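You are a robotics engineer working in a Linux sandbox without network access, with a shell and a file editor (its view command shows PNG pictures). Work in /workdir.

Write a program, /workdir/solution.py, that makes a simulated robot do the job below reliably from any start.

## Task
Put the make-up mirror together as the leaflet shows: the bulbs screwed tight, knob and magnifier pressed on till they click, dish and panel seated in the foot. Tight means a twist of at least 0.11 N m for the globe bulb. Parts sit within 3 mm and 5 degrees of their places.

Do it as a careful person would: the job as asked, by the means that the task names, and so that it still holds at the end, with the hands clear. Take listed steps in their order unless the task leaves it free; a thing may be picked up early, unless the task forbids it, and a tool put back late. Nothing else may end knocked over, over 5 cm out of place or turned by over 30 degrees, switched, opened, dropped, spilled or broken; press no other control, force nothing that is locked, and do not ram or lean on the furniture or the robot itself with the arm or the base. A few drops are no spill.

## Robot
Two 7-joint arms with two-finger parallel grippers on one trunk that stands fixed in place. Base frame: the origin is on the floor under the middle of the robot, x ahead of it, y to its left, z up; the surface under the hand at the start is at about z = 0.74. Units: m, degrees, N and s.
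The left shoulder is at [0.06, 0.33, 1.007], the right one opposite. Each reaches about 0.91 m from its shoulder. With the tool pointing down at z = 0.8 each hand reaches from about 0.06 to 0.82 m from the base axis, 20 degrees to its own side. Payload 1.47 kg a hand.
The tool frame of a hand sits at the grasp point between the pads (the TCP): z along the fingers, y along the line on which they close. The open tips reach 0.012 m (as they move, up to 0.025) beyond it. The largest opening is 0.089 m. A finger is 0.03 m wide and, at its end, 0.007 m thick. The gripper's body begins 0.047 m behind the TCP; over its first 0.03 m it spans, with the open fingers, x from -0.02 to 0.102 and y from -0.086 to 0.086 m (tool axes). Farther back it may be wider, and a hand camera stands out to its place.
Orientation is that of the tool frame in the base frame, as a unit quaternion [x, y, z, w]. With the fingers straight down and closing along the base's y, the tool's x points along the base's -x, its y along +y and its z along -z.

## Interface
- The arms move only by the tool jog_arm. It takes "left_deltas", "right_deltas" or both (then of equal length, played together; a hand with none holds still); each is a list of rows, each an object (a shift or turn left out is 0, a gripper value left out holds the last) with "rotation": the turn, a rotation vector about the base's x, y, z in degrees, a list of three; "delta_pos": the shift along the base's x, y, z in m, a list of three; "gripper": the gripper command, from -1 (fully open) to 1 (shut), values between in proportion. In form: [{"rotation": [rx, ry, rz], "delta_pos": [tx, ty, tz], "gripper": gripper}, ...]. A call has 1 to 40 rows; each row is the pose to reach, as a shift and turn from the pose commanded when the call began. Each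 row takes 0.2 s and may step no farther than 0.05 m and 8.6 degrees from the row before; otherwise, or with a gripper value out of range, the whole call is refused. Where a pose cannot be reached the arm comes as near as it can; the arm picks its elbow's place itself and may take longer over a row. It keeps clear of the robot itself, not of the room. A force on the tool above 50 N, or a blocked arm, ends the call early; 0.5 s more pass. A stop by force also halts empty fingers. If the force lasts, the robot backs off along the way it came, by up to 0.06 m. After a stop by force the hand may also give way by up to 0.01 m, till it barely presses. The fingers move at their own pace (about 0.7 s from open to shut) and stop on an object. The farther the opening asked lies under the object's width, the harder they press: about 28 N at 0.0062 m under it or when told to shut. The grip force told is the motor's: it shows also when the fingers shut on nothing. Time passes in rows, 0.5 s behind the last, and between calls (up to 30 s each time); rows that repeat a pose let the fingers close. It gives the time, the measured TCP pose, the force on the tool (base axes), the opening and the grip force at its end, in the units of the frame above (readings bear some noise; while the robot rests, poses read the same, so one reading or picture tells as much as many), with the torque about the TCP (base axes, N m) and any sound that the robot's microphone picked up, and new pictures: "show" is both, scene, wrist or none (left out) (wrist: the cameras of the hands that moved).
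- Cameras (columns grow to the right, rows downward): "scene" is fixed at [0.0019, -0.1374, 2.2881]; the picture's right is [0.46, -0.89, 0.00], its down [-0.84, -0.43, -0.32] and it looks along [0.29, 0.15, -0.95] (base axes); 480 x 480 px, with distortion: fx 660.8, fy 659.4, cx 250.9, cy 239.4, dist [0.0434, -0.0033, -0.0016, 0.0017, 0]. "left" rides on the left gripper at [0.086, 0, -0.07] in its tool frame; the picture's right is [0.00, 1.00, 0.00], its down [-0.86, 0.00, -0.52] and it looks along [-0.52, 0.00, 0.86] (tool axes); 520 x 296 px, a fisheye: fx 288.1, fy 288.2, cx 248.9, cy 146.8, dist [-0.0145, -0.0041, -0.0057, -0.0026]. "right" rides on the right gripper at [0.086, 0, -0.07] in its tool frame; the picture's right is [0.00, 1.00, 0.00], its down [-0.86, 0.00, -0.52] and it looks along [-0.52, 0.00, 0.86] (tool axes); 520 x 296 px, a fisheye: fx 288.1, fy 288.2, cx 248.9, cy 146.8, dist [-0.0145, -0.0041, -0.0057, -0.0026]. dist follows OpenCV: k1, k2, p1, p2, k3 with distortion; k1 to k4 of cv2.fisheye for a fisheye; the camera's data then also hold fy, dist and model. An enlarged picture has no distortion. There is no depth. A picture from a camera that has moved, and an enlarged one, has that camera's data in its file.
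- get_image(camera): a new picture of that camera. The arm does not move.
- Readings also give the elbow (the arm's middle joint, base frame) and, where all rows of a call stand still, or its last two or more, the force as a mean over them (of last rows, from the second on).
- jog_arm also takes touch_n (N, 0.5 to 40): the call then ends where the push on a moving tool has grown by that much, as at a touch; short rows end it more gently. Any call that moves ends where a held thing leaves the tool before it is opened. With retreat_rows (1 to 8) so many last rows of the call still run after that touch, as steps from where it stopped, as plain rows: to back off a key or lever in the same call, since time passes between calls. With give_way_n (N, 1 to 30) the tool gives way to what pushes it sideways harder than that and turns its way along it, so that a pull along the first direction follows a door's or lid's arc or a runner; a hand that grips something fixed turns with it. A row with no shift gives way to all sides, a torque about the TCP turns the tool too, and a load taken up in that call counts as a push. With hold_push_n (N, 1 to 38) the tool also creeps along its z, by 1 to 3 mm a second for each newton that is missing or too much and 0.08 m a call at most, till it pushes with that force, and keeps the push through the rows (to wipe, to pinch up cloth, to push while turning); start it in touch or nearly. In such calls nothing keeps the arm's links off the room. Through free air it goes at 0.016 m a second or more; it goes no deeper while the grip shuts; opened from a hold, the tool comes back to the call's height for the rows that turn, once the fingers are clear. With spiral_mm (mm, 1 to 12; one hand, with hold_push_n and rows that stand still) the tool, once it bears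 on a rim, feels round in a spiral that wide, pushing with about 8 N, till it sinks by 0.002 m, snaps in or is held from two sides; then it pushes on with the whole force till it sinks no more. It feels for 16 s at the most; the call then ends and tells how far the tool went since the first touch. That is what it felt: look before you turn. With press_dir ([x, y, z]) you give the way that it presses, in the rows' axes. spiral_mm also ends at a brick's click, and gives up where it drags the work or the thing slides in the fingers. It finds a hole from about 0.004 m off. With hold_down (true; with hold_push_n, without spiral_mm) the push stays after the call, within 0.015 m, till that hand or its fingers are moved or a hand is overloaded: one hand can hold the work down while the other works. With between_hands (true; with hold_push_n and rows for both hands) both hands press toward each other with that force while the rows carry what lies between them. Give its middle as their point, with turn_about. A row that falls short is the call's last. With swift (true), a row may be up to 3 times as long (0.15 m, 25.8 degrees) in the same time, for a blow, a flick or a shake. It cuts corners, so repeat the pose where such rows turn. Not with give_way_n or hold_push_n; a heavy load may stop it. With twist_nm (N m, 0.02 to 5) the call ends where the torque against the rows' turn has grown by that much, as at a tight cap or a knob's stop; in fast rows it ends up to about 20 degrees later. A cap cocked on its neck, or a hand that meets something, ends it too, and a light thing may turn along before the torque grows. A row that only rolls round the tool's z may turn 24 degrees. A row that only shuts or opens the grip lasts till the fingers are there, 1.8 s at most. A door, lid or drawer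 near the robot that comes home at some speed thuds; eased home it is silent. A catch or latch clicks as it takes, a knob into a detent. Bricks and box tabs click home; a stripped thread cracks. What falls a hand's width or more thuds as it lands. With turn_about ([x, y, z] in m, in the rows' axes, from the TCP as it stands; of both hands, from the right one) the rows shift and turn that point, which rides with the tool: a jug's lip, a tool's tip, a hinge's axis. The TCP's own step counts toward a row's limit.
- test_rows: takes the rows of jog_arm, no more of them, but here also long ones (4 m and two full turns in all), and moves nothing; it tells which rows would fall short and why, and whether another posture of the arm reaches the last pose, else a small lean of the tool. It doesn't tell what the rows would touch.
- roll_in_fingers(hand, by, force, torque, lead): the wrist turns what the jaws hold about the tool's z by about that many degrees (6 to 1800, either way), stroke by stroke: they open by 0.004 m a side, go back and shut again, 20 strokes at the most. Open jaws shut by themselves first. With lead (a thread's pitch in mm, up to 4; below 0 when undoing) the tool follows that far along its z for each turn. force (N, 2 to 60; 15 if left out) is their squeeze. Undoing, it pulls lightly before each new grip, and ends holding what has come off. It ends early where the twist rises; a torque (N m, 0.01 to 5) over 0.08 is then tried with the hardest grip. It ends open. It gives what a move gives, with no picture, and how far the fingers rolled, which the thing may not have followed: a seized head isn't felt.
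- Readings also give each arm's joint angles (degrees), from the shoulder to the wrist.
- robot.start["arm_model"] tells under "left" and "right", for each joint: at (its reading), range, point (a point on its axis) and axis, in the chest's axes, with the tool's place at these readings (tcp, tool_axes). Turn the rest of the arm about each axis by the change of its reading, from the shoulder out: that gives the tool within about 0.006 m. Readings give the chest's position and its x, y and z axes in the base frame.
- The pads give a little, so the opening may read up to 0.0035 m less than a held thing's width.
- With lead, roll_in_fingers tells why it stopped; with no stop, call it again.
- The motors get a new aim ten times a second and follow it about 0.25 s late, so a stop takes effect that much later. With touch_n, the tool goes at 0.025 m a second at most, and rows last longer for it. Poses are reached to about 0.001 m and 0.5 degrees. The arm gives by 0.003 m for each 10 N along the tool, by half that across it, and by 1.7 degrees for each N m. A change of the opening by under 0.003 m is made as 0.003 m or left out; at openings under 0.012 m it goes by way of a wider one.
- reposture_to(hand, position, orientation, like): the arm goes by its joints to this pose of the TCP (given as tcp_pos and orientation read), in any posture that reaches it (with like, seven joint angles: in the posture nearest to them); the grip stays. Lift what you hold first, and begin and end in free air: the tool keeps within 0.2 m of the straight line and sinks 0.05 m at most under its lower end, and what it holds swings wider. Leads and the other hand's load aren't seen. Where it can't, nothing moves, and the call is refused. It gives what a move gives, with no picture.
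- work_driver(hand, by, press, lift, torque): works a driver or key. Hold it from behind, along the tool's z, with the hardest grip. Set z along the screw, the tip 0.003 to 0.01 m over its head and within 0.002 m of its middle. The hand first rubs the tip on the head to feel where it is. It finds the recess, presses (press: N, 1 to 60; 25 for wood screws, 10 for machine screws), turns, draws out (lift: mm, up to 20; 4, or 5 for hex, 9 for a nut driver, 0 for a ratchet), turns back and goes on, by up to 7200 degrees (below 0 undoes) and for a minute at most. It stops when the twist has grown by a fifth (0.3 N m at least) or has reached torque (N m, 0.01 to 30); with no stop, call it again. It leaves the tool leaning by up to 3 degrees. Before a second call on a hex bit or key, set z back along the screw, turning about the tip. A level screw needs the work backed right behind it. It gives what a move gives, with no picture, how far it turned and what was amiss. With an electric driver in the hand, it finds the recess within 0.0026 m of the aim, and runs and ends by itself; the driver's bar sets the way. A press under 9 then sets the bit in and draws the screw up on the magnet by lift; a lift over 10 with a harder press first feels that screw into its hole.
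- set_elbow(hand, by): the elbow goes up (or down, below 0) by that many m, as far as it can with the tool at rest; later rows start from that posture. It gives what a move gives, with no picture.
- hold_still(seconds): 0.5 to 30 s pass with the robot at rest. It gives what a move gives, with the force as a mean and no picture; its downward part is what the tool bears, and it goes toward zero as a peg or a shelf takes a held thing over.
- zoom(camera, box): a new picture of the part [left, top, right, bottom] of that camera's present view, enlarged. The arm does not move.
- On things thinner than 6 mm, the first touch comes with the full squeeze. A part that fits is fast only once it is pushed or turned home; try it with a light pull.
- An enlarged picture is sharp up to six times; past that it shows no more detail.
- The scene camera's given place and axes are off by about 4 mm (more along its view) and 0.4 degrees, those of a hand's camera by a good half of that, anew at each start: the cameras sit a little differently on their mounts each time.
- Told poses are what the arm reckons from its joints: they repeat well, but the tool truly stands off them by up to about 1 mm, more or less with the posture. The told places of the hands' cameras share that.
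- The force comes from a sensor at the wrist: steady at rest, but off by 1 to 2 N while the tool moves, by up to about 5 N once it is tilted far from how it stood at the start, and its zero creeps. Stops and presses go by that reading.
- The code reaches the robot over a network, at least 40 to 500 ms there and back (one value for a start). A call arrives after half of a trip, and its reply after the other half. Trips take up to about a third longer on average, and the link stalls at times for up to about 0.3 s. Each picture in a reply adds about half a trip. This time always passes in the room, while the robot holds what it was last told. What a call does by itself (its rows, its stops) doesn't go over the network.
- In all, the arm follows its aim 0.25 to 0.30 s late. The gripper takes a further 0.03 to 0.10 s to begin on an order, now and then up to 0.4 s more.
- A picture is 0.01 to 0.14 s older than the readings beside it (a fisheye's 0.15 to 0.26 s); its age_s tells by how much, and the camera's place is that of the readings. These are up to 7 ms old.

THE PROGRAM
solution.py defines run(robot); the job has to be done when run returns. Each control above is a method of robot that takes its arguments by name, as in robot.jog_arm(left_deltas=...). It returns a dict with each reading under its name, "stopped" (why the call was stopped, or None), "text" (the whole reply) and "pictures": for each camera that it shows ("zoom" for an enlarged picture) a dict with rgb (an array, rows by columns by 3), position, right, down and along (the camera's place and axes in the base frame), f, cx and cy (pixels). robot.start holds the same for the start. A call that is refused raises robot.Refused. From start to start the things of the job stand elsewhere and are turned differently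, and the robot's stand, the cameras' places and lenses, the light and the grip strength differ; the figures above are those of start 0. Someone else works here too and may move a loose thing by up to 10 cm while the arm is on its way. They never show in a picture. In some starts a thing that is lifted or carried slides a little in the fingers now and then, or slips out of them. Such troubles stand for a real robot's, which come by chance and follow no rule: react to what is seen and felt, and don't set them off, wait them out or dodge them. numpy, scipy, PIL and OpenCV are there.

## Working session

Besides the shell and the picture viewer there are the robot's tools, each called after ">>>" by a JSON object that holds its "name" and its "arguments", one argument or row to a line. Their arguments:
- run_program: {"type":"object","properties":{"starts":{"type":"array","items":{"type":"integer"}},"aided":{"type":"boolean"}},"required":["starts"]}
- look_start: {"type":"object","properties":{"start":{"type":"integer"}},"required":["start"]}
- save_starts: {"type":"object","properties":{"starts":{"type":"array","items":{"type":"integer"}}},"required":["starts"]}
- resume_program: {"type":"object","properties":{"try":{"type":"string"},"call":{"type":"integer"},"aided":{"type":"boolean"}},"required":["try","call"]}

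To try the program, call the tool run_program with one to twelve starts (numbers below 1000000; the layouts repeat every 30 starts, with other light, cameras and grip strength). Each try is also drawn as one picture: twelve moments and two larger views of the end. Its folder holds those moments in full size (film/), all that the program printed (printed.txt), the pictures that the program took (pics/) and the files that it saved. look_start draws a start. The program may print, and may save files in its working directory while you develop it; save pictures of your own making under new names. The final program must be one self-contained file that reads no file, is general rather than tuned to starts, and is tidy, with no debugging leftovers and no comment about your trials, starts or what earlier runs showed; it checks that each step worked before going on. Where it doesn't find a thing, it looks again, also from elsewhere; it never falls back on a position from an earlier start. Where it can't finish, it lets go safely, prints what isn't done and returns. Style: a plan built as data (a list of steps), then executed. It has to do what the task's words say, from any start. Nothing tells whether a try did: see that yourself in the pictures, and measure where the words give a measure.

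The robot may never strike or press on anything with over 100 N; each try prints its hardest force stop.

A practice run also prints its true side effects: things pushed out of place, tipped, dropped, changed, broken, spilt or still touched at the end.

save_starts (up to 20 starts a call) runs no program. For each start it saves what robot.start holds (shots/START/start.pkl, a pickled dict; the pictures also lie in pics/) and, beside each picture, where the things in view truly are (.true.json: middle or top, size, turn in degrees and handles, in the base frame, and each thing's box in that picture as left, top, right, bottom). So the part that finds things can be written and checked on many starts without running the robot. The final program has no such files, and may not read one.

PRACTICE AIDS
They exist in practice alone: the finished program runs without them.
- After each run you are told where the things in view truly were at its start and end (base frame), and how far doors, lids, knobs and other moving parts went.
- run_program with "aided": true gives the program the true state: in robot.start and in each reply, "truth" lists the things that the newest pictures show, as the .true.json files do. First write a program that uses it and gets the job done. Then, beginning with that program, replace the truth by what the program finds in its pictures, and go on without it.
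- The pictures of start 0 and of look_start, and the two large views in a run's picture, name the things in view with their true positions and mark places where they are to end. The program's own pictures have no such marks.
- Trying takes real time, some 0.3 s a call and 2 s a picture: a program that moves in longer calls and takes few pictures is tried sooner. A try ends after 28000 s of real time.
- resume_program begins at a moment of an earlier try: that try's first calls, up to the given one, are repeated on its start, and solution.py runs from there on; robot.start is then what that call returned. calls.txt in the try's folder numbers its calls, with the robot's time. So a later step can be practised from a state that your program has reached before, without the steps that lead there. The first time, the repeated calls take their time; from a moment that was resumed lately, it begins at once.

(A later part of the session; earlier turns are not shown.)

```bash
cd /workdir; cat dev/src/20_arm.py
```

```text
# ------------------------------------------------------------------------- the robot's body

FULL_OPENING = 0.089
CAMERA_ON_TOOL = Pose([0.086, 0, -0.07], axes([-0.516, 0, 0.8565], Y))


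def fingertip(opening):
    """How far the fingertips reach beyond the TCP; they swing on links."""
    return np.sqrt(0.057 ** 2 - (opening / 2 - 0.008) ** 2) - 0.0315


def finger_points(opening):
    """Points on the finger of the tool's +y side: pad, rib, pivots and knuckle."""
    y, z = opening / 2, fingertip(opening)
    across = np.linspace(-0.0155, 0.0155, 5)
    knuckle = np.interp(opening, [0, 0.033, FULL_OPENING], [0.052, 0.068, 0.087])
    behind = np.interp(opening, [0, 0.033, FULL_OPENING], [0.038, 0.045, 0.068])
    return np.vstack([
        lattice(across, [y, y + 0.007], z - np.linspace(0, 0.04, 5)),
        lattice([-0.008, 0.008], [y + 0.0135], z - np.linspace(0.01, 0.04, 4)),
        lattice([-0.014, 0.014], [y + 0.018], [z - 0.045]),
        lattice([-0.011, 0.011], [y + 0.025], [z - 0.052]),
        lattice([-0.011, 0.011], [y + 0.033], [z - 0.06]),
        lattice([-0.007, 0.007], [knuckle], [-behind, -behind - 0.006])])


def finger_edges(opening):
    """The straight edges of the fingers that the camera sees against the room."""
    y, z = opening / 2 + 0.0001, fingertip(opening)
    ends = np.array([[[-0.0105, y, z - 0.0009], [0.0105, y, z - 0.0009]],
                     [[-0.015, y, z - 0.028], [-0.015, y, z - 0.005]],
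                     [[0.0156, y + 0.00695, z - 0.016], [0.0156, y + 0.00695, z - 0.004]],
                     [[0.015, y + 0.003, z - 0.0014], [0.015, y + 0.006, z - 0.0014]]])
    return tuple(map(np.vstack, zip(*[stroke(*pair) for pair in (*ends, *ends * [1, -1, 1])])))


def finger_solids(opening):
    """The fingers as they stand in the camera's way."""
    y, z = opening / 2, fingertip(opening)
    parts = [(0.016, y, y + 0.007, z - 0.045, z), (0.009, y + 0.007, y + 0.0135, z - 0.045, z - 0.009),
             (0.016, y - 0.001, y + 0.028, z - 0.075, z - 0.036)]
    return [block((-x, x), (s * inner, s * outer), zs) for x, inner, outer, *zs in parts
            for s in (-1, 1)]


PALM = np.vstack([
    balls_at(lattice([-0.012, 0.012], np.linspace(-0.042, 0.042, 6), [-0.057, -0.075]), 0.012),
    balls_at(lattice([0], np.linspace(-0.022, 0.022, 3), [-0.095, -0.12]), 0.031),
    balls_at(lattice([0], [0], np.linspace(-0.14, -0.26, 7)), 0.045),
    balls_at(lattice([-0.052], [-0.017, 0, 0.017], [-0.086, -0.101, -0.116]), 0.006),
    balls_at([[0.093, 0, -0.083], [0.07, 0, -0.097], [0.05, 0, -0.11]], [0.023, 0.009, 0.009])])


def hand_balls(opening):
    finger = finger_points(opening)
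    return np.vstack([balls_at(finger), balls_at(finger * [1, -1, 1]), PALM])


class Chain:
    """Kinematics of one arm, for many postures at once."""

    def __init__(self, start, side):
        model = start["arm_model"][side]
        chest = Pose(start["chest position"], np.transpose(start["chest axes"]))
        self.zero = np.radians(model["at"])
        self.low, self.high = np.radians(model["range"]).T
        self.points = chest(model["point"])
        self.axes = unit(np.array(model["axis"]) @ chest.R.T)
        self.tool = chest @ Pose(model["tcp"], axes(model["tool_axes"][2], model["tool_axes"][0]))
        self.cross = np.array([np.cross(np.eye(3), axis) for axis in self.axes])

    def forward(self, q):
        """Tool places, tool orientations, joint places and joint axes."""
        d = (np.atleast_2d(q) - self.zero)[..., None, None]
        turns = np.eye(3) + np.sin(d) * self.cross + (1 - np.cos(d)) * (self.cross @ self.cross)
        R, shift = np.tile(np.eye(3), (len(d), 1, 1)), np.zeros((len(d), 3))
        points, directions = np.empty((2, len(d), 7, 3))
        for i in range(7):
            points[:, i], directions[:, i] = R @ self.points[i] + shift, R @ self.axes[i]
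            R = R @ turns[:, i]
            shift = points[:, i] - R @ self.points[i]
        return R @ self.tool.p + shift, R @ self.tool.R, points, directions

    def pose(self, q):
        p, R = self.forward(q)[:2]
        return Pose(p[0], R[0])

    def solve(self, pose, seeds, rounds=25):
        """Postures that reach the pose, each with the third joint of its seed; which do."""
        q = np.array(seeds, float)
        for _ in range(rounds):
            p, R, points, directions = self.forward(q)
            spin = Rotation.from_matrix(pose.R @ R.transpose(0, 2, 1)).as_rotvec()
            error = np.hstack([pose.p - p, 0.3 * spin])
            size = np.linalg.norm(error, axis=1)
            if size.max() < 1e-4:
                break
            J = np.concatenate([np.cross(directions, p[:, None] - points), 0.3 * directions], 2)
            J[:, 2] = 0
            damping = (1e-6 + 0.01 * size)[:, None, None] * np.eye(6)
            normal = J.transpose(0, 2, 1) @ J + damping
            step = (J @ np.linalg.solve(normal, error[..., None]))[..., 0]
            q += step / np.maximum(1, np.abs(step).max(axis=1, keepdims=True) / 0.5)
        return q, size < 3e-4

    def slack(self, q):
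        """Degrees left to the nearest end of a joint."""
        return np.degrees(np.minimum(q - self.low, self.high - q).min(axis=-1))

    def postures(self, pose):
        toward = pose.p - 0.25 * pose.z - self.points[0]
        swing = np.radians(azimuth_of(toward)) * np.sign(self.axes[0, 2])
        seeds = [[swing - third, 0.2, third, 2.0, fifth, sixth, 0]
                 for third in np.radians(np.arange(-60, 61, 15))
                 for fifth, sixth in ((0, 1.2), (1.8, 1.4), (-1.8, 1.4), (0, -0.8))]
        q, good = self.solve(pose, seeds)
        q[:, ::2] = (q[:, ::2] + np.pi) % (2 * np.pi) - np.pi
        q = q[good & (self.slack(q) > 4)]
        return q[np.unique(np.round(q, 1) + 0.0, axis=0, return_index=True)[1]]

    def link_balls(self, q):
        """Balls round the upper arm, elbow, forearm and wrist; the joints bulge outward."""
        _, _, points, directions = self.forward(q)
        shoulder, elbow, wrist = points[0, [1, 3, 5]]
        at_shoulder, at_elbow, at_wrist = np.sign(shoulder[1]) * directions[0, [1, 3, 5]]
        along = unit(directions[0, 4] * (directions[0, 4] @ (wrist - elbow)))
        root, neck = wrist - 0.26 * along, wrist - 0.125 * along
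        return np.vstack([
            balls_at(np.linspace(shoulder, points[0, 2], 5)[1:], 0.058),
            balls_at(np.linspace(shoulder - 0.09 * at_shoulder, (shoulder + elbow) / 2, 3), 0.06),
            balls_at(np.linspace(elbow, elbow + 0.085 * at_elbow, 3), 0.055),
            balls_at(np.linspace(elbow + 0.085 * at_elbow, root + 0.04 * at_elbow, 3)[1:], 0.052),
            balls_at(np.linspace(root, neck, 4), 0.052),
            balls_at(np.linspace(neck + 0.03 * at_wrist, wrist + 0.07 * at_wrist, 3), 0.042),
            balls_at(np.linspace(wrist, wrist + 0.035 * at_wrist, 2), 0.047)])


class Arm:
    """One arm: its readings, its camera and its moves."""

    def __init__(self, robot, side, room):
        self.robot, self.side, self.room = robot, side, room
        self.chain = Chain(robot.start, side)
        self.column = drum(0.07, (0, self.chain.points[0, 2]), self.chain.points[0, :2])
        self.wood = None                # the table's tints as this camera sees them
        self.lens = Pose()              # how the camera truly sits, against its told place
        self.load = np.empty((0, 4))    # balls round what the hand holds, in the tool frame
        self.other = None
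        self.read(robot.start)
        self.aim = self.pose            # the pose last commanded

    def read(self, reply):
        own = {key[len(self.side) + 1:]: value for key, value in reply.items()
               if key.startswith(self.side + "_")}
        self.pose = Pose(own["tcp_pos"], Rotation.from_quat(own["orientation"]).as_matrix())
        self.q = np.radians(own["joint angles"])
        self.force, self.torque = np.array(own["wrist_force"]), np.array(own["torque"])
        self.opening = own["width"]

    def call(self, control, **arguments):
        try:
            reply = getattr(self.robot, control)(**arguments)
        except self.robot.Refused as refusal:
            raise Trouble(f"{control} was refused: {refusal}") from None
        if self.side + "_tcp_pos" in reply:
            self.read(reply)
            self.other.read(reply)
        return reply

    def rest(self, seconds=0.5):
        return self.call("hold_still", seconds=seconds)

    # Straight moves.

    def play(self, rows, **options):
        """Plays rows of (pose, opening or None). Returns the reply of the last call."""
        for first in range(0, len(rows), 40):
            deltas = []
            for pose, opening in rows[first:first + 40]:
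                deltas.append({"delta_pos": (pose.p - self.aim.p).tolist(),
                               "rotation": self.aim.turn_to(pose).tolist()})
                if opening is not None:
                    deltas[-1]["gripper"] = float(np.clip(1 - 2 * opening / FULL_OPENING, -1, 1))
            reply = self.call("jog_arm", **{self.side + "_deltas": deltas}, **options)
            if "out of reach" in reply["text"]:
                self.aim = self.pose
                raise Trouble(f"the {self.side} hand fell short of a pose")
            if reply["stopped"]:
                self.aim = self.pose
                if not options:
                    raise Trouble(f"the {self.side} hand was stopped: {reply['stopped']}")
                break
            self.aim = pose
        return reply

    def line(self, goal, step=0.025, swing=7.0, opening=None, **options):
        """Goes straight to the goal, by at most step and swing in each row."""
        rows = max(1.0, distance(goal.p, self.aim.p) / step,
                   np.linalg.norm(self.aim.turn_to(goal)) / swing)
        shares = np.linspace(0, 1, int(np.ceil(rows)) + 1)[1:]
        return self.play([(self.aim.toward(goal, s), opening) for s in shares], **options)

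    def shift(self, by, **options):
        return self.line(self.aim.shifted(by), **options)

    def settle_at(self, goal, **options):
        """Goes to the goal through free air and takes up what the servo leaves over."""
        self.aim = self.pose
        self.line(goal, **options)
        if distance(goal.p, self.pose.p) > 0.0005:
            self.shift(goal.p - self.pose.p)
        self.aim = self.pose

    def touch(self, by, force):
        """Feels its way along a shift. Tells whether it met something."""
        return bool(self.shift(by, step=0.002, touch_n=force)["stopped"])

    def open(self, opening):
        return self.play([(self.aim, opening)])

    def grip(self, width):
        """Shuts the fingers and checks that they hold something of that width."""
        self.open(0)
        if not self.holds(width):
            raise Trouble(f"the fingers stopped at {self.opening:.4f} m, not at {width} m")

    def holds(self, width):
        return -0.004 < self.opening - width < 0.002

    # Moves through free air.

    def solids(self):
        """This arm as the other one has to keep clear of it."""
        shoulder = self.chain.points[0]
        hand = balls_at([[0, 0, 0.005], [0, 0.03, -0.06], [0, -0.03, -0.06], [0.09, 0, -0.085],
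                         [-0.01, 0, -0.11], [0, 0, -0.17], [0, 0, -0.23]],
                        [0.02 + self.opening / 2, 0.035, 0.035, 0.025, 0.055, 0.048, 0.048])
        balls = np.vstack([self.chain.link_balls(self.q), carried(self.pose, hand)])
        return [ball(row[3], row[:3]) for row in balls] + [self.column, ball(0.11, shoulder)]

    def obstacles(self, skip=()):
        return self.room.solids(skip) + self.other.solids()

    def link_gap(self, q, solids):
        links = self.chain.link_balls(q)
        return min(gap(links, solids), gap(links[-7:], [self.column]))

    def posture(self, poses, skip=()):
        """The cost and the joints of the best posture from which to follow these poses."""
        track = [self.chain.postures(poses[0])]
        if not len(track[0]):
            return np.inf, None
        good = np.ones(len(track[0]), bool)
        for pose in poses[1:]:
            q, solved = self.chain.solve(pose, track[-1])
            good &= solved & (self.chain.slack(q) > 4) & (np.abs(q - track[-1]).max(axis=1) < 1.2)
            track.append(q)
        solids, best = self.obstacles(skip), (np.inf, None)
        for way in np.stack(track, axis=1)[good]:
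            room = min(self.link_gap(q, solids) for q in way[[0, len(way) // 2, -1]])
            elbow = self.chain.forward(way)[2][:, 3, 2].min()
            cost = (np.abs(way[0] - self.q) @ [0.4, 0.4, 0.3, 0.3, 0.3, 0.3, 0.1]
                    + 60 * max(0.0, 0.04 - room) + 8 * max(0.0, 1.2 - elbow) + 0.5 * abs(way[0, 2])
                    + 0.08 * max(0.0, 15 - self.chain.slack(way * [1, 1, 1, 1, 1, 1, 0]).min())
                    + (len(poses) > 1) * 8 * max(0.0, 0.45 - np.abs(way[:, 5]).min()))
            if room > 0.01 and cost < best[0]:
                best = (cost, way[0])
        return best

    def choose(self, options, opening=None, skip=(), margin=0.001):
        """Of options, each a cost and a row of poses, the cheapest that the arm can follow
        without touching anything. Returns its poses and the posture to begin in."""
        hand = np.vstack([hand_balls(self.opening if opening is None else opening), self.load])
        solids, rated, best = self.obstacles(skip), [], (np.inf, None, None)
        for cost, poses in options:
            room = np.min([gaps(carried(pose, hand), solids, 0.012) for pose in poses], axis=0)
            if room.min() > margin:
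                rated.append((cost + 3 * ((1 - room / 0.012) ** 2).sum(), poses))
        for cost, poses in sorted(rated, key=lambda option: option[0]):
            if cost < best[0]:
                extra, q = self.posture(poses, skip)
                if cost + extra < best[0]:
                    best = (cost + extra, poses, q)
        if best[1] is None:
            raise NoRoom(f"the {self.side} hand has no room")
        return best[1:]

    def leg_is_clear(self, a, b, solids, hand, margin):
        count = 2 + int(np.abs(b - a).max() / 0.05)
        way = np.linspace(a, b, count)
        places, orientations = self.chain.forward(way)[:2]
        chord = np.linspace(places[0], places[-1], count)
        if (np.linalg.norm(places - chord, axis=1).max() > 0.16
                or places[:, 2].min() < min(places[[0, -1], 2].min() - 0.012, TABLE + 0.2)
                or places[:, 2].min() < places[[0, -1], 2].min() - 0.035):
            return False
        for i in np.argsort(np.abs(np.arange(count) - count / 2)):
            if (gap(carried(Pose(places[i], orientations[i]), hand), solids, margin) < margin
                    or i % 2 and self.link_gap(way[i], solids) < 0.008):
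                return False
        return True

    def route(self, goal, skip):
        """The shortest clear chain of postures to the goal posture, over raised stations."""
        solids, hand = self.obstacles(skip), np.vstack([hand_balls(self.opening), self.load])
        ends = [gap(carried(self.chain.pose(q), hand), solids) for q in (self.q, goal)]
        margin = min(0.022, 0.8 * min(ends) - 0.001)
        if self.leg_is_clear(self.q, goal, solids, hand, margin):
            return [goal]
        stations = [self.q, goal]
        for share in (0, 0.25, 0.5, 0.75, 1):
            between = self.q + share * (goal - self.q)
            pose = self.chain.pose(between)
            home = unit((self.chain.points[0] + 0.25 * X - pose.p) * [1, 1, 0])
            for by in (0.05 * Z, 0.12 * Z, 0.22 * Z, -0.07 * pose.z, 0.06 * Z + 0.1 * home,
                       0.15 * Z + 0.18 * home, 0.1 * Z - 0.1 * X):
                q, solved = self.chain.solve(pose.shifted(by), [between])
                if solved[0] and self.chain.slack(q[0]) > 4:
                    stations.append(q[0])
        queue, reached = [(0.0, [0])], set()
        while queue:
            length, way = heapq.heappop(queue)
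            if way[-1] in reached or len(way) > 1 and not self.leg_is_clear(
                    stations[way[-2]], stations[way[-1]], solids, hand, margin):
                continue
            if way[-1] == 1:
                return [stations[i] for i in way[1:]]
            reached.add(way[-1])
            for i in set(range(len(stations))) - reached:
                leg = 0.4 + np.linalg.norm(stations[i] - stations[way[-1]])
                heapq.heappush(queue, (length + leg, way + [i]))
        raise Trouble(f"no clear way for the {self.side} arm")

    def travel(self, pose, q, skip=()):
        """Goes to the pose by the joints, round everything known to be in the room."""
        for station in self.route(q, skip):
            goal = pose if station is q else self.chain.pose(station)
            reply = self.call("reposture_to", hand=self.side, position=goal.p.tolist(),
                              orientation=Rotation.from_matrix(goal.R).as_quat().tolist(),
                              like=np.degrees(station).tolist())
            self.aim = self.pose
            if reply["stopped"]:
                raise Trouble(f"the {self.side} arm was stopped: {reply['stopped']}")

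    def go(self, options, opening=None, skip=()):
        """Travels to the beginning of the best of the options and returns its poses."""
        poses, q = self.choose(options, opening, skip)
        self.travel(poses[0], q)
        if opening is not None and abs(opening - self.opening) > 0.002:
            self.open(opening)
        return poses

    # The camera.

    def aim_camera(self, target, places, rolls=(0, 160, 180, 200)):
        """Brings the camera to one of the places, each with its cost, and turns it on the target."""
        self.go([(cost, [Pose(place, axes(target - place, np.cross(target - place, heading(roll))))
                         @ CAMERA_ON_TOOL.inv()]) for cost, place in places for roll in rolls])
        self.rest()

    def calibrate(self):
        """Finds how the camera sits on its mount, from where it sees the hand's own fingers."""
        views = []
        for opening, sides in ((0.033, [[1, -1]]), (FULL_OPENING, [[1], [-1]])):
            self.open(opening)
            self.rest()
            edges = finger_edges(self.opening)[0]
            views += [self.view(self.pose(edges[np.isin(np.sign(edges[:, 1]), side)]))
                      for side in sides]
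        for view in views:
            view.screens = []

        def outline(view, _):
            (points, ways), hand = finger_edges(view.opening), view.told.inv() @ view.tool
            return hand(points), ways @ hand.R.T, []

        told = views[0].told
        found = fit(outline, told, views, [0.002, 0.002, 0.004, 0.25, 0.25, 0.25], reach=0.004)
        if found.match < 0.7:
            raise Trouble(f"the {self.side} camera does not see its fingers clearly")
        self.lens = found.pose.inv() @ told

    def view(self, around=None):
        """A picture of this hand's camera: all of it, or enlarged to hold these points."""
        if around is None:
            picture = self.call("get_image", camera=self.side)["pictures"][self.side]
            return View(picture, self)
        whole = self.robot.start["pictures"][self.side]
        height, width = whole["rgb"].shape[:2]
        pixels = project(whole, (self.pose @ CAMERA_ON_TOOL @ self.lens).inv()(around))
        low, high = pixels.min(axis=0), pixels.max(axis=0)
        half = np.minimum(max(44.0, (high - low).max() / 2), [width / 2, height / 2])
        middle = np.clip((low + high) / 2, half, [width, height] - half)
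        box = np.round(np.concatenate([middle - half, middle + half])).astype(int).tolist()
        return View(self.call("zoom", camera=self.side, box=box)["pictures"]["zoom"], self)
```

```bash
cd /workdir; cat dev/src/30_view.py dev/src/40_kinds.py
```

```text
# ------------------------------------------------------------------------------- pictures

def project(picture, local):
    """Pixels of points given in the camera's frame."""
    x, y, z = np.moveaxis(np.asarray(local), -1, 0)
    if picture.get("model") == "fisheye":
        r = np.maximum(np.hypot(x, y), 1e-9)
        t = np.minimum(np.arctan2(r, z), 1.3)
        scale = t * np.polyval([*picture["dist"][3::-1], 1], t * t) / r
    else:
        scale = 1 / np.maximum(z, 1e-6)
    return np.stack([picture["cx"] + picture["f"] * x * scale,
                     picture["cy"] + picture.get("fy", picture["f"]) * y * scale], axis=-1) - 0.5


def sample(image, pixels):
    """The image's values at pixels, given as an array of rows by columns by 2."""
    return cv2.remap(image, pixels.astype(np.float32), None, cv2.INTER_LINEAR,
                     borderMode=cv2.BORDER_REPLICATE)


def tints(rgb):
    """Lightness, blueness and greenness, on scales along which the light only shifts them."""
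    r, g, b = np.moveaxis(np.log(rgb + 4), -1, 0)
    return np.stack([(r + g + b) / 3, b - r, g - (r + b) / 2], axis=-1)


def ramp(value, none, full):
    return np.clip((value - none) / (full - none), 0, 1)


COLOURS = {     # how well tints, taken against those of the table's wood, go with each colour
    "wood": lambda l, b, g: ramp(np.abs(b), 0.14, 0.08) * ramp(np.abs(g), 0.08, 0.04),
    "white": lambda l, b, g: (ramp(b + 0.2 * ramp(l, 0.45, 0.65), 0.05, 0.14) * ramp(b, 0.5, 0.38)
                              * ramp(l, -0.5, -0.15) * ramp(g, -0.14, -0.08)),
    "blue": lambda l, b, g: ramp(b, 0.4, 0.55) * ramp(l, -1.1, -0.8),
    "pink": lambda l, b, g: ramp(g, -0.17, -0.3),
    "copper": lambda l, b, g: ramp(g, -0.03, -0.065) * ramp(g, -0.3, -0.2) * ramp(b, 0.1, 0.0),
    "dark": lambda l, b, g: ramp(l, -0.3, -0.7)}


class View:
    """A picture of a hand camera, with where it was taken from."""

    def __init__(self, picture, arm):
        self.picture, self.tool, self.opening = picture, arm.pose, arm.opening
        self.told = Pose(picture["position"], axes(picture["along"], np.array(picture["right"])))
        self.camera = self.told @ arm.lens
        self.rgb = picture["rgb"].astype(np.float32)
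        self.screens = [solid.moved(arm.pose, 0.001) for solid in finger_solids(arm.opening)]
        self.wood = self.find_wood() if arm.wood is None else arm.wood
        light, blue, green = self.wood
        usual = np.exp(light + np.array([-blue / 2, green, blue / 2]) - green / 3)
        mix = np.array([[1 / 3, 1 / 3, 1 / 3], [-0.7, 0, 0.7], [-0.5, 1, -0.5]], np.float32)
        self.tones = (self.rgb / usual.astype(np.float32)) @ mix.T
        self.softened = {}

    def find_wood(self):
        """The tints of the table: the warmest colour that covers much of the picture."""
        seen = tints(cv2.GaussianBlur(self.rgb, (0, 0), 2)).reshape(-1, 3)
        seen = seen[seen[:, 0] > np.percentile(seen[:, 0], 40)]
        return np.median(seen[np.abs(seen[:, 1] - np.percentile(seen[:, 1], 20)) < 0.05], axis=0)

    def pixels(self, points):
        return project(self.picture, self.camera.inv()(points))

    def density(self, points):
        """Pixels to a metre at these points."""
        return self.picture["f"] / np.linalg.norm(points - self.camera.p, axis=-1)

    def shows(self, points, screens=()):
        pixels, size = self.pixels(points), self.rgb.shape[1::-1]
        shown = ((pixels > 2) & (pixels < np.subtract(size, 3))).all(axis=1)
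        for solid in [*self.screens, *screens]:
            shown[shown] = ~solid.hides(points[shown], self.camera.p)
        return shown

    def soft(self, blur):
        level = max(0, int(round(2 * np.log2(blur / 0.8))))
        if level not in self.softened:
            self.softened[level] = cv2.GaussianBlur(self.tones, (0, 0), 0.8 * 2 ** (level / 2))
        return self.softened[level]

    def colours(self, points, size):
        """Tints against the wood at a grid of points, each taken over a spot of that size."""
        blur = max(0.6, size * self.density(points.mean(axis=(0, 1))))
        seen = sample(cv2.GaussianBlur(self.rgb, (0, 0), blur), self.pixels(points))
        return np.moveaxis(tints(seen) - self.wood, -1, 0)

    def edges_near(self, points, ways, reach):
        """For points on an expected edge: its normal in the picture, how far along the normal
        the likeliest true edge lies (pixels), how clear it is (0 to 1) and the width searched."""
        pixels = self.pixels(points)
        along = unit(self.pixels(points + 1e-4 * ways) - pixels + 1e-12)
        normals = along[:, ::-1] * [1, -1]
        width = max(1.3, reach * float(np.median(self.density(points))))
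        blur = max(0.8, width / 5)
        count = int(np.ceil(3 * width / blur)) + 3
        steps = 0.7 * blur * np.arange(-count, count + 1)
        across = pixels[:, None] + steps[:, None] * normals[:, None]
        profile = np.mean([sample(self.soft(blur), across + blur * side * along[:, None])
                           for side in (-3, -1.5, 0, 1.5, 3)], axis=0)
        slope = np.linalg.norm(profile[:, 2:] - profile[:, :-2], axis=2)
        before, peak, after = slope[:, :-2], slope[:, 1:-1], slope[:, 2:]
        offsets = steps[2:-2] + 0.35 * blur * (before - after) / np.minimum(
            before - 2 * peak + after, -1e-6)
        clear = peak ** 2 / (peak ** 2 + 0.035 ** 2) * ((peak > before) & (peak >= after))
        likely = np.sqrt(peak) * clear * np.exp(-0.5 * (offsets / width) ** 2)
        best = np.arange(len(points)), likely.argmax(axis=1)
        return normals, np.clip(offsets[best], steps[0], steps[-1]), clear[best], width


class Sighting:
    """Where a thing was found, how much of its outline was in view and how much of it matched."""

    def __init__(self, pose, seen=0.0, match=0.0):
        self.pose, self.seen, self.match = pose, seen, match


def fit(outline, guess, views, slack, reach=0.002, screens=()):
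    """Moves the guess till the outline lies on the edges in the views.

    outline(view, pose) gives points, their directions and the solids that may hide them, all in
    the thing's frame; slack is how far off the guess may be in its own axes (m and degrees).
    """
    slack = np.concatenate([slack[:3], np.radians(slack[3:])]) + 1e-7
    six, found = np.zeros(6), Sighting(guess)
    for width in np.geomspace(reach, 0.0002, 7):
        pose, rows, seen, matched = guess.nudged(six), [], [], []
        nearby = [guess.nudged(six + 1e-5 * e) for e in np.eye(6)]
        for view in views:
            points, ways, body = outline(view, pose)
            own = ~np.any([solid.hides(points, pose.inv()(view.camera.p)) for solid in body]
                          or [np.zeros(len(points))], axis=0)
            shown = own & view.shows(pose(points), screens)
            if shown.sum() < 6:
                continue
            points, ways = points[shown], ways[shown] @ pose.R.T
            normals, offsets, clear, searched = view.edges_near(pose(points), ways, width)
            pixels = view.pixels(pose(points))
            slopes = np.stack([((view.pixels(other(points)) - pixels) * normals).sum(axis=1)
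                               for other in nearby], axis=1) * 1e5
            rows.append(np.column_stack([slopes / searched, offsets / searched, clear]))
            seen.append(shown.sum() / own.sum())
            matched += list(clear * (np.abs(offsets) < searched))
        if not rows:
            return Sighting(guess)
        rows, step = np.vstack(rows), np.zeros(6)
        slopes, offsets, clear = rows[:, :6], rows[:, 6], rows[:, 7]
        for spread in (1.0, 0.7, 0.5, 0.5):
            weights = 4 * clear / (1 + ((offsets - slopes @ step) / spread) ** 2)
            step = np.linalg.solve((slopes.T * weights) @ slopes + np.diag(slack ** -2),
                                   (slopes.T * weights) @ offsets - six / slack ** 2)
        six = six + step
        found = Sighting(guess.nudged(six), max(seen), float(np.mean(matched)))
    return found


class Kind:
    """A kind of thing: its body, the marks by which it is known, and its colours.

    Its frame lies in the face that is looked at, with z out of it. colours holds rows of a
    colour, a weight (below 0 where that colour is ruled out) and points in that face.
    """

    def __init__(self, name, body, marks, colours, period=360, cell=0.0015):
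        self.name, self.body, self.marks, self.colours = name, body, marks, colours
        self.period, self.cell = period, cell

    def outline(self, view, pose):
        eye = pose.inv()(view.camera.p)
        return *map(np.vstack, zip(*[mark.outline(eye) for mark in self.marks])), self.body

    def solids(self, pose, grown=0.0):
        return [solid.moved(pose, grown) for solid in self.body]

    def colour_match(self, view, pose):
        """From 0 to 1: how well the colours in the view go with the thing at that pose."""
        total, weights = 0.0, 1e-6
        for colour, weight, points in self.colours:
            points = pose(points)[view.shows(pose(points))]
            if len(points):
                share = COLOURS[colour](*view.colours(points[None], self.cell / 2)).mean()
                total += abs(weight) * (share if weight > 0 else 1 - share)
                weights += abs(weight)
        return total / weights

    def scan(self, view, plane, span, turns=180, count=3, screens=()):
        """The likeliest poses in a plane, up to span (m, in x and y) from its middle and up to
        turns degrees from its x axis."""
        points, ways = map(np.vstack, zip(*[mark.outline(1e3 * Z) for mark in self.marks]))
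        keep = (np.abs(points[:, 2]) < 0.004) & (np.abs(ways[:, 2]) < 0.5)
        points, ways = points[keep], ways[keep]
        size = np.linalg.norm(np.vstack([points, *[c[2] for c in self.colours]]), axis=1).max()
        rim = int(size / self.cell) + 2
        xs, ys = (np.arange(-n, n + 1) * self.cell
                  for n in (np.multiply(span, np.ones(2)) / self.cell).astype(int) + rim)
        grid = plane(lattice(xs, ys, [0])).reshape(len(xs), len(ys), 3)
        shown = view.shows(grid.reshape(-1, 3), screens).reshape(len(xs), len(ys))
        if not shown.any():
            return []
        shown = cv2.erode(shown.astype(np.float32), np.ones((3, 3)))
        top = sample(view.soft(0.5 * self.cell * view.density(plane.p)), view.pixels(grid))
        slope = np.gradient(top, axis=0) + 1j * np.gradient(top, axis=1)
        grain = (slope ** 2).sum(axis=2) / ((np.abs(slope) ** 2).sum(axis=2) + 0.03 ** 2)
        tint = view.colours(grid, self.cell / 2)
        layers = [(-grain.real, points, (ways[:, 0] + 1j * ways[:, 1]) ** 2),
                  (-grain.imag, points, (ways[:, 0] + 1j * ways[:, 1]) ** 2 / 1j)]
        layers += [(weight * (COLOURS[colour](*tint) - (weight < 0)), spots, None)
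                   for colour, weight, spots in self.colours]
        layers = [(cv2.GaussianBlur((image * shown).astype(np.float32), (0, 0), 0.8), *rest)
                  for image, *rest in layers]
        step = np.degrees(2.2 * self.cell / size)
        half = min(turns, self.period / 2)
        yaws = np.linspace(-half, half, 2 * int(np.ceil(half / step)) + 1)
        scores = np.zeros((len(yaws), len(xs), len(ys)), np.float32)
        for score, yaw in zip(scores, yaws):
            for image, spots, phases in layers:
                kernel = np.zeros((2 * rim + 1,) * 2, np.float32)
                cells = np.round((spots @ turn(Z, yaw).T)[:, :2] / self.cell).astype(int) + rim
                values = 1 if phases is None else 1.5 * (phases * np.exp(2j * np.radians(yaw))).real
                np.add.at(kernel, tuple(cells.T), values / len(spots))
                score += cv2.filter2D(image, -1, kernel, borderType=cv2.BORDER_CONSTANT)
        scores = scores[:, rim:-rim, rim:-rim]
        best = scores.max(axis=0)
        peaks = np.argwhere((best == maximum_filter(best, 7)) & (best > 0.4))
        peaks = sorted(peaks, key=lambda peak: -best[tuple(peak)])[:count]
        return [plane @ flat([xs[i + rim], ys[j + rim], 0], yaws[scores[:, i, j].argmax()])
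                for i, j in peaks]

# ------------------------------------------------------------------------------ the parts

TABLE = 0.74
TRAY_FLOOR = 0.744


def both(half):
    return -half, half


def spots(xs, ys):
    return lattice(xs, ys, [0])


def ring(radius):
    return circle(radius)[0][::2]


SLOT, RECESS, SHAFT = np.array([[0, 0.014, 0], [-0.036, -0.03, 0], [0.036, -0.03, 0]])
FOOT = Kind(
    "foot",
    [block(both(0.1), both(0.057), (-0.034, 0)), drum(0.003, (0, 0.01), SHAFT[:2])],
    [block(both(0.1), both(0.057)), block(both(0.036), (0.0075, 0.0205)),
     block((-0.063, -0.009), (-0.048, -0.012))],
    [("white", 0.7, np.vstack([spots(both(0.088), [-0.045, 0, 0.045]),
                               spots([-0.04, 0, 0.04], [0.032, 0.047]), spots([0.01], [-0.04])])),
     ("white", -0.3, spots(np.linspace(-0.028, 0.028, 5), [0.014]))], cell=0.004)

SOCKETS = spots(both(0.086), [-0.08, 0, 0.08])
PEG = np.array([0.026, -0.07, 0])
TAB_END = np.array([0, -0.148, -0.009])
PANEL = Kind(
    "panel",
    [block(both(0.11), both(0.12), (-0.018, 0)), block(both(0.035), (-0.148, -0.12), (-0.015, -0.003))],
    [block(both(0.11), both(0.12)), block(both(0.062), both(0.106)),
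     block(both(0.035), (-0.148, -0.11), (-0.003, -0.003)),
     *[drum(0.0132, at=socket[:2]) for socket in SOCKETS]],
    [("white", 0.7, spots([-0.1, -0.072, 0.072, 0.1], [-0.11, -0.05, -0.03, 0.03, 0.05, 0.11])),
     ("white", -0.3, SOCKETS), ("copper", 0.1, spots([-0.025, 0, 0.025], [-0.14]))], cell=0.005)

HOLES = spots([-0.062, 0, 0.062], [0.015, 0.072])
TRAY = Kind(
    "tray",
    [block(both(0.082), (-0.0035, 0.0905), (-0.017, 0)),
     block(both(0.115), both(0.1075), (-0.017, -0.013)),
     *[block(both(0.115), (s * 0.1035, s * 0.1075), (-0.017, 0.001)) for s in (-1, 1)],
     *[block((s * 0.111, s * 0.115), both(0.1075), (-0.017, 0.001)) for s in (-1, 1)]],
    [block(both(0.113), both(0.1055), (0.001, 0.001)), block(both(0.082), (-0.0035, 0.0905)),
     *[drum(0.0065, at=hole[:2]) for hole in HOLES]],
    [("blue", 0.7, np.vstack([spots(both(0.103), np.linspace(-0.09, 0.09, 6)),
                              spots(np.linspace(-0.07, 0.07, 5), [-0.095, -0.025])])),
     ("blue", -0.3, spots([-0.07, -0.03, 0.03, 0.07], [0.01, 0.045, 0.08]))], cell=0.004)

KNOB = Kind("knob", [drum(0.0124, (-0.017, -0.001)), drum(0.0115, (-0.001, 0))],
            [drum(0.0115), drum(0.0124, (-0.017, -0.001), rims=[-1])],
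            [("copper", 0.6, np.vstack([ring(0.004), ring(0.009)])), ("pink", -0.2, ring(0.016)),
             ("white", -0.2, ring(0.004))], period=0)
DISH = Kind("dish", [block(both(0.0255), both(0.0165), (-0.0235, -0.0005))],
            [block(both(0.0255), both(0.0165), (-0.0235, -0.0005)), block(both(0.023), both(0.014))],
            [("pink", 1.0, spots(np.linspace(-0.022, 0.022, 5), [-0.013, 0, 0.013]))], period=180)
MAGNIFIER = Kind("magnifier", [drum(0.0258, (-0.014, -0.001))],
                 [drum(0.0225), drum(0.0258, (-0.014, -0.001))],
                 [("dark", 0.6, ring(0.0247)), ("wood", -0.2, ring(0.012)),
                  ("blue", -0.2, ring(0.012))], period=0)
GLOBE = Kind("bulb", [ball(0.0165)], [ball(0.0165)],
             [("white", 0.7, np.vstack([ring(0.004), ring(0.011)])), ("white", -0.3, ring(0.024))],
             period=0)
BULB = Kind(    # its z runs from the middle of the globe to the thread
    "bulb",
    [ball(0.0165), drum(0.0135, (0.008, 0.012)), drum(0.0118, (0.012, 0.016)),
     drum(0.0105, (0.016, 0.0222)), drum(0.0053, (0.0222, 0.031))],
    [ball(0.0165), drum(0.0106, (0.0175, 0.0222), rims=[1]), drum(0.0053, (0.0235, 0.029), rims=[])],
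    [("white", 0.7, np.vstack([ring(0.007) + z * Z for z in (0.017, 0.02)])),
     ("wood", -0.15, ring(0.003) + 0.027 * Z), ("blue", -0.15, ring(0.003) + 0.027 * Z)], period=0)
LEAFLET = Kind(
    "leaflet", [block(both(0.215), (0, 0.2), (0, 0.27))], [block(both(0.21), (0, 0))],
    [("white", 0.5, spots(np.linspace(-0.2, 0.2, 21), [0.007, 0.014])),
     ("wood", 0.3, spots(np.linspace(-0.2, 0.2, 21), [-0.012, -0.024])),
     ("wood", 0.2, spots([-0.245, -0.225, 0.225, 0.245], [-0.005, 0.008]))], cell=0.004)
```

```bash
cd /workdir; cat dev/vis.py; cat dev/t2.py; cat dev/x_close.py; cat dev/x_collect.py; cat dev/fake.py; cat dev/last.sh; cat dev/mont.py; ls runs; ls shots
```

```text
import pickle,numpy as np,cv2,glob,sys,json,time
from types import SimpleNamespace as NS
from show import data
from mont import mont
from lay import things
exec(''.join(open(f).read() for f in sorted(glob.glob('/workdir/dev/src/*.py'))))
def mk(e,lens=None,wood=None):
    return View(e['picture'],NS(pose=Pose(e['p'],e['R']),opening=e['w'],lens=lens or Pose(),wood=wood))
def truth(s):
    N={}
    for t in things(s):
        n=t['name'].split()[-1]; c=np.array(t['centre'])
        if n=='bulb':
            ax=heading(t['yaw'],t['tilt']-90) if t['tilt']>5 else -Z
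            N.setdefault(n,[]).append(Pose(c-.008*ax,axes(ax,np.array([.3,.2,.9]))))
        elif n=='foot': N[n]=flat([*c[:2],.774],t['yaw'])
        elif n=='panel': N[n]=flat([*c[:2],.788],t['yaw'])@Pose([0,.014,0])
        elif n=='tray': N[n]=flat([*c[:2],.757],t['yaw']+90)
        elif n=='leaflet': N[n]=flat([*c[:2],.74],t['yaw'])@Pose([0,-.0965,0])
        elif n!='rest': N[n]=flat(c+[0,0,{'knob':.0085,'dish':.012,'magnifier':.007}[n]],t['yaw'])
    return N
def draw(v,items,scale=1,gamma=.7):
    im=cv2.resize((255*(v.rgb[...,::-1]/255)**gamma).astype(np.uint8),None,fx=scale,fy=scale,interpolation=cv2.INTER_CUBIC)
    for outline,pose in items:
        P,T,body=outline(v,pose); ok=v.shows(pose(P),[b.moved(pose) for b in body])
        for p in (v.pixels(pose(P[ok]))+.5)*scale-.5: cv2.circle(im,(int(p[0]*16),int(p[1]*16)),12,(0,255,0),-1,cv2.LINE_AA,4)
    return im
def views_of(s,lens={}):
    d=data(s); V={}
    for side in('right','left'):
        w=mk(d[side+'_1']).wood
        for k in d:
            if k.startswith(side): V[k]=mk(d[k],lens.get(side),w)
    return V
np.set_printoptions(precision=2,suppress=True,linewidth=170)
_L=pickle.load(open('/workdir/dev/lens.pkl','rb'))
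def lenses(s): return {side:Pose().nudged(_L[s,side]).inv() for side in('left','right')}
def close(s):
    d=pickle.load(open(f'/workdir/runs/018_start{s}/data.pkl','rb')); return {k:mk(e,Pose(*e['lens']),e['wood']) for k,e in d.items()},{k:e['t'] for k,e in d.items()}
from vis import *
for s in map(int,sys.argv[1:]):
    V=views_of(s); T=truth(s); t0=time.time(); out=[]
    for K,z,keys in((FOOT,.774,['right_2','left_0','left_1']),(PANEL,.788,['left_0','left_1']),(TRAY,.757,['right_0','right_1']),(KNOB,.76,['right_0','right_1']),(DISH,.766,['right_0','right_1']),(MAGNIFIER,.756,['right_0','right_1']),(LEAFLET,.74,['left_1','right_1'])):
        R=[]
        for k in keys:
            big=K.cell>.002
            for g in K.scan(V[k],flat([.5,.1 if big else -.2,z],-90*(K is LEAFLET)),(.5,.3) if K is LEAFLET else (.3,.5) if big else (.3,.3),turns=40 if K is LEAFLET else 180):
                f=fit(K.outline,g,[V[k]],[.005,.005,.003,0,0,5 if K.period else 0]); f.col=K.colour_match(V[k],f.pose); R.append(f)
        R.sort(key=lambda f:-(f.match+f.col)*min(1,f.seen/.7))
        if not R: out.append(K.name+' NONE'); continue
        f=R[0]; o=[g for g in R if distance(g.pose.p,f.pose.p)>.02 and g.seen>.5]
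        t=T.get(K.name)
        e='%s %.0f'%((1000*(f.pose.p-t.p)).round().astype(int),(azimuth_of(f.pose.x)-azimuth_of(t.x)+K.period/2)%K.period-K.period/2 if K.period else 0) if t else '?'
        out.append('%s %s m%.2f c%.2f |%s'%(K.name[:4],e,f.match,f.col,'%.2f,%.2f'%(o[0].match,o[0].col) if o else ''))
    print(s,' '.join(out),'%.0fs'%(time.time()-t0))

import pickle
class Room0:
    def solids(self, skip=()):
        return [block((.22,1.2),(-1,1),(0,.797)), block((-.5,1.2),(-1.5,self.wall),(0,2)), block((.62+self.dx,1),(-.25,.45),(0,1.0))]
def run(robot):
    room=Room0(); L,R=Arm(robot,'left',room),Arm(robot,'right',room); L.other,R.other=R,L; room.dx=0
    B=np.vstack([R.chain.link_balls(R.q),carried(R.pose,hand_balls(R.opening))]); room.wall=min(-.5,(B[:,1]-B[:,3]).min()-.012)
    out={}
    def keep(n,v,a,t=None): out[n]=dict(picture=v.picture,p=v.tool.p,R=v.tool.R,w=v.opening,lens=(a.lens.p,a.lens.R),wood=a.wood,t=t)
    try:
      L.aim_camera(np.array([.45,.36,.74]),[(0,np.array([.33,.36,1.16]))]); L.wood=L.view().wood; L.calibrate()
      R.aim_camera(np.array([.45,-.15,.74]),[(0,np.array([.36,-.15,1.16]))]); r=robot.get_image(camera='right'); R.wood=R.view().wood; R.calibrate()
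      T=r['truth']; T=T['things'] if isinstance(T,dict) else T
      T+=[t for t in robot.get_image(camera='left')['truth'] if 'panel' in t['name'] and not any('panel' in u['name'] for u in T)]
      room.dx=[t for t in T if 'tray' in t['name']][0]['centre'][0]-.4
      for i,t in enumerate(T):
        n=t['name'].split()[-1]; c=np.array(t['centre']); box=c+lattice(both(.03),both(.03),both(.012))
        try:
          if n in('knob','dish','magnifier') or n=='bulb' and t['tilt']<5 and 'standing' not in out:
            R.go([(0,[Pose(c+[0,0,.085],axes(-Z,heading(a)))]) for a in range(0,360,30)]); R.rest(); keep('standing' if n=='bulb' else n,R.view(box),R,t)
          elif n=='bulb' and t['tilt']>=5:
            for k in(0,1):
              az=60+k*170
              R.aim_camera(c,[(0,c+.2*heading(az+d,62)) for d in(0,-20,20)],range(0,360,45)); keep(f'bulb{i}_{k}',R.view(box),R,t)
          elif n=='tray':
            R.aim_camera(c,[(0,c+.27*heading(180,75))]); keep('tray',R.view(),R,t); keep('trayz',R.view(c+lattice([0,.12],[0,.12],[0])),R,t)
          elif n=='panel':
            L.aim_camera(c,[(0,c+.3*heading(180,75))]); keep('panel',L.view(),L,t); P=flat(c,t['yaw']); keep('panelz',L.view(P(lattice([-.04,.12],[-.14,-.03],[0]))),L,t)
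        except Trouble as e: print(n,e)
    finally:
      pickle.dump(out,open('data.pkl','wb'))

import pickle
class Room0:
    wall=-0.5
    def solids(self, skip=()):
        return [block(Pose(),(.22,1.2),(-1,1),(0,.8)), block(Pose(),(-.5,1.2),(-1.5,self.wall),(0,2)), block(Pose(),(.62,1),(-.25,.45),(0,1.0))]
def camera_at(p, along, up):
    return Pose(p, axes(along, np.cross(along, up))) @ CAMERA_ON_TOOL.inv()
def go(a,p,along):
    o=[(*a.posture([P]),P) for P in (camera_at(p,along,X),camera_at(p,along,-X))]
    c,q,P=min(o,key=lambda e:e[0]); a.travel(P,q)
def run(robot):
    room=Room0(); L,R=Arm(robot,'left',room),Arm(robot,'right',room); L.other,R.other=R,L
    B=np.vstack([R.chain.link_balls(R.q),carried(R.pose,hand_balls(R.opening))]); room.wall=min(-.5,(B[:,1]-B[:,3]).min()-.012)
    out={}
    def keep(n,v): out[n]=dict(picture=v.picture,p=v.tool.p,R=v.tool.R,w=v.opening)
    def fingers(a,tag):
        a.rest()
        f=finger_points(a.opening)[:50]; f=f[f[:,2]>f[:,2].max()-0.025]
        for s in ((1,-1) if a.opening>.05 else (0,)): keep(f'{a.side}_finger{tag}{s}',a.view(a.pose(f*[1,s,1] if s else np.vstack([f,f*[1,-1,1]]))))
    try:
      go(L,[.33,.36,1.16],heading(0,15-90))
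      for a,views in ((R,[(.28,-.2,12),(.46,-.2,12),(.33,.06,15)]),(L,[(.33,.36,15),(.38,.22,35)])):
        for i,(x,y,t) in enumerate(views):
            if i==0 and a is L: go(R,[.35,-.25,1.16],-Z)
            if i==2: go(L,[.3,.45,1.16],heading(0,-70))
            go(a,[x,y,1.16],heading(0,t-90)); a.rest()
            keep(f'{a.side}_{i}',a.view())
            if i==1:
                fingers(a,'a'); a.open(0.033); fingers(a,'b'); a.open(0); fingers(a,'c'); a.open(1)
    finally:
      pickle.dump(out,open('data.pkl','wb'))
"""kinematic stand-in for planning checks"""
import pickle,numpy as np,time,sys
from scipy.spatial.transform import Rotation
class Fake:
    class Refused(Exception): pass
    def __init__(s,n,ns):
        s.start=pickle.load(open(f'/workdir/shots/{n}/start.pkl','rb')); s.r=dict(s.start); s.ns=ns
    def reposture_to(s,hand,position,orientation,like):
        s.r[hand+'_tcp_pos']=position; s.r[hand+'_orientation']=orientation; s.r[hand+'_joint angles']=like
        print('  rep',hand,np.round(position,3),np.round(like)); return s.r
    def __getattr__(s,n):
        if n=='zoom': return lambda **k: dict(pictures={'zoom':s.start['pictures']['left']})
        return lambda **k: s.r
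if __name__=='__main__':
    ns={}; exec(open('/workdir/solution.py').read(),ns)
    import os; os.chdir('/tmp')
    for n in map(int,sys.argv[1:]):
        t=time.time(); ns['run'](Fake(n,ns)); print(n,time.time()-t)
d=$(ls -d /workdir/runs/* | tail -1); echo $d; cat $d/log.txt
import cv2,numpy as np,sys,glob,os
def mont(files,out,cols=4,size=None,flip=False):
    ims=[]
    for f in files:
        im=cv2.imread(f) if isinstance(f,str) else f
        if im is None: continue
        if flip: im=im[::-1,::-1].copy()
        if size: im=cv2.resize(im,(size,int(size*im.shape[0]/im.shape[1])),interpolation=cv2.INTER_AREA)
        if isinstance(f,str): cv2.putText(im,os.path.basename(f)[:-4],(4,16),0,0.55,(0,255,255),1)
        ims.append(im)
    H=max(i.shape[0] for i in ims);W=max(i.shape[1] for i in ims)
    ims=[cv2.copyMakeBorder(i,0,H-i.shape[0],0,W-i.shape[1],0) for i in ims]
    while len(ims)%cols: ims.append(ims[0]*0)
    cv2.imwrite(out,np.vstack([np.hstack(ims[i:i+cols]) for i in range(0,len(ims),cols)]))
if __name__=='__main__':
    mont(sys.argv[3:],'/workdir/dev/m.png',int(sys.argv[1]),int(sys.argv[2]) or None)
002_start1
003_start0
004_start0
005_start0
006_start0
007_start0
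008_start0
009_start0
010_start0
011_start0
012_start0
013_start0
014_start0
015_start0
016_start0
016_start1
016_start2
016_start3
016_start4
016_start5
016_start6
016_start7
016_start8
016_start9
017_start10
017_start11
017_start12
017_start13
017_start14
017_start15
017_start16
017_start17
017_start18
017_start19
018_start1
018_start14
018_start4
018_start5
018_start9
0
1
10
11
12
13
14
15
16
17
18
19
2
3
4
5
6
7
8
9
```

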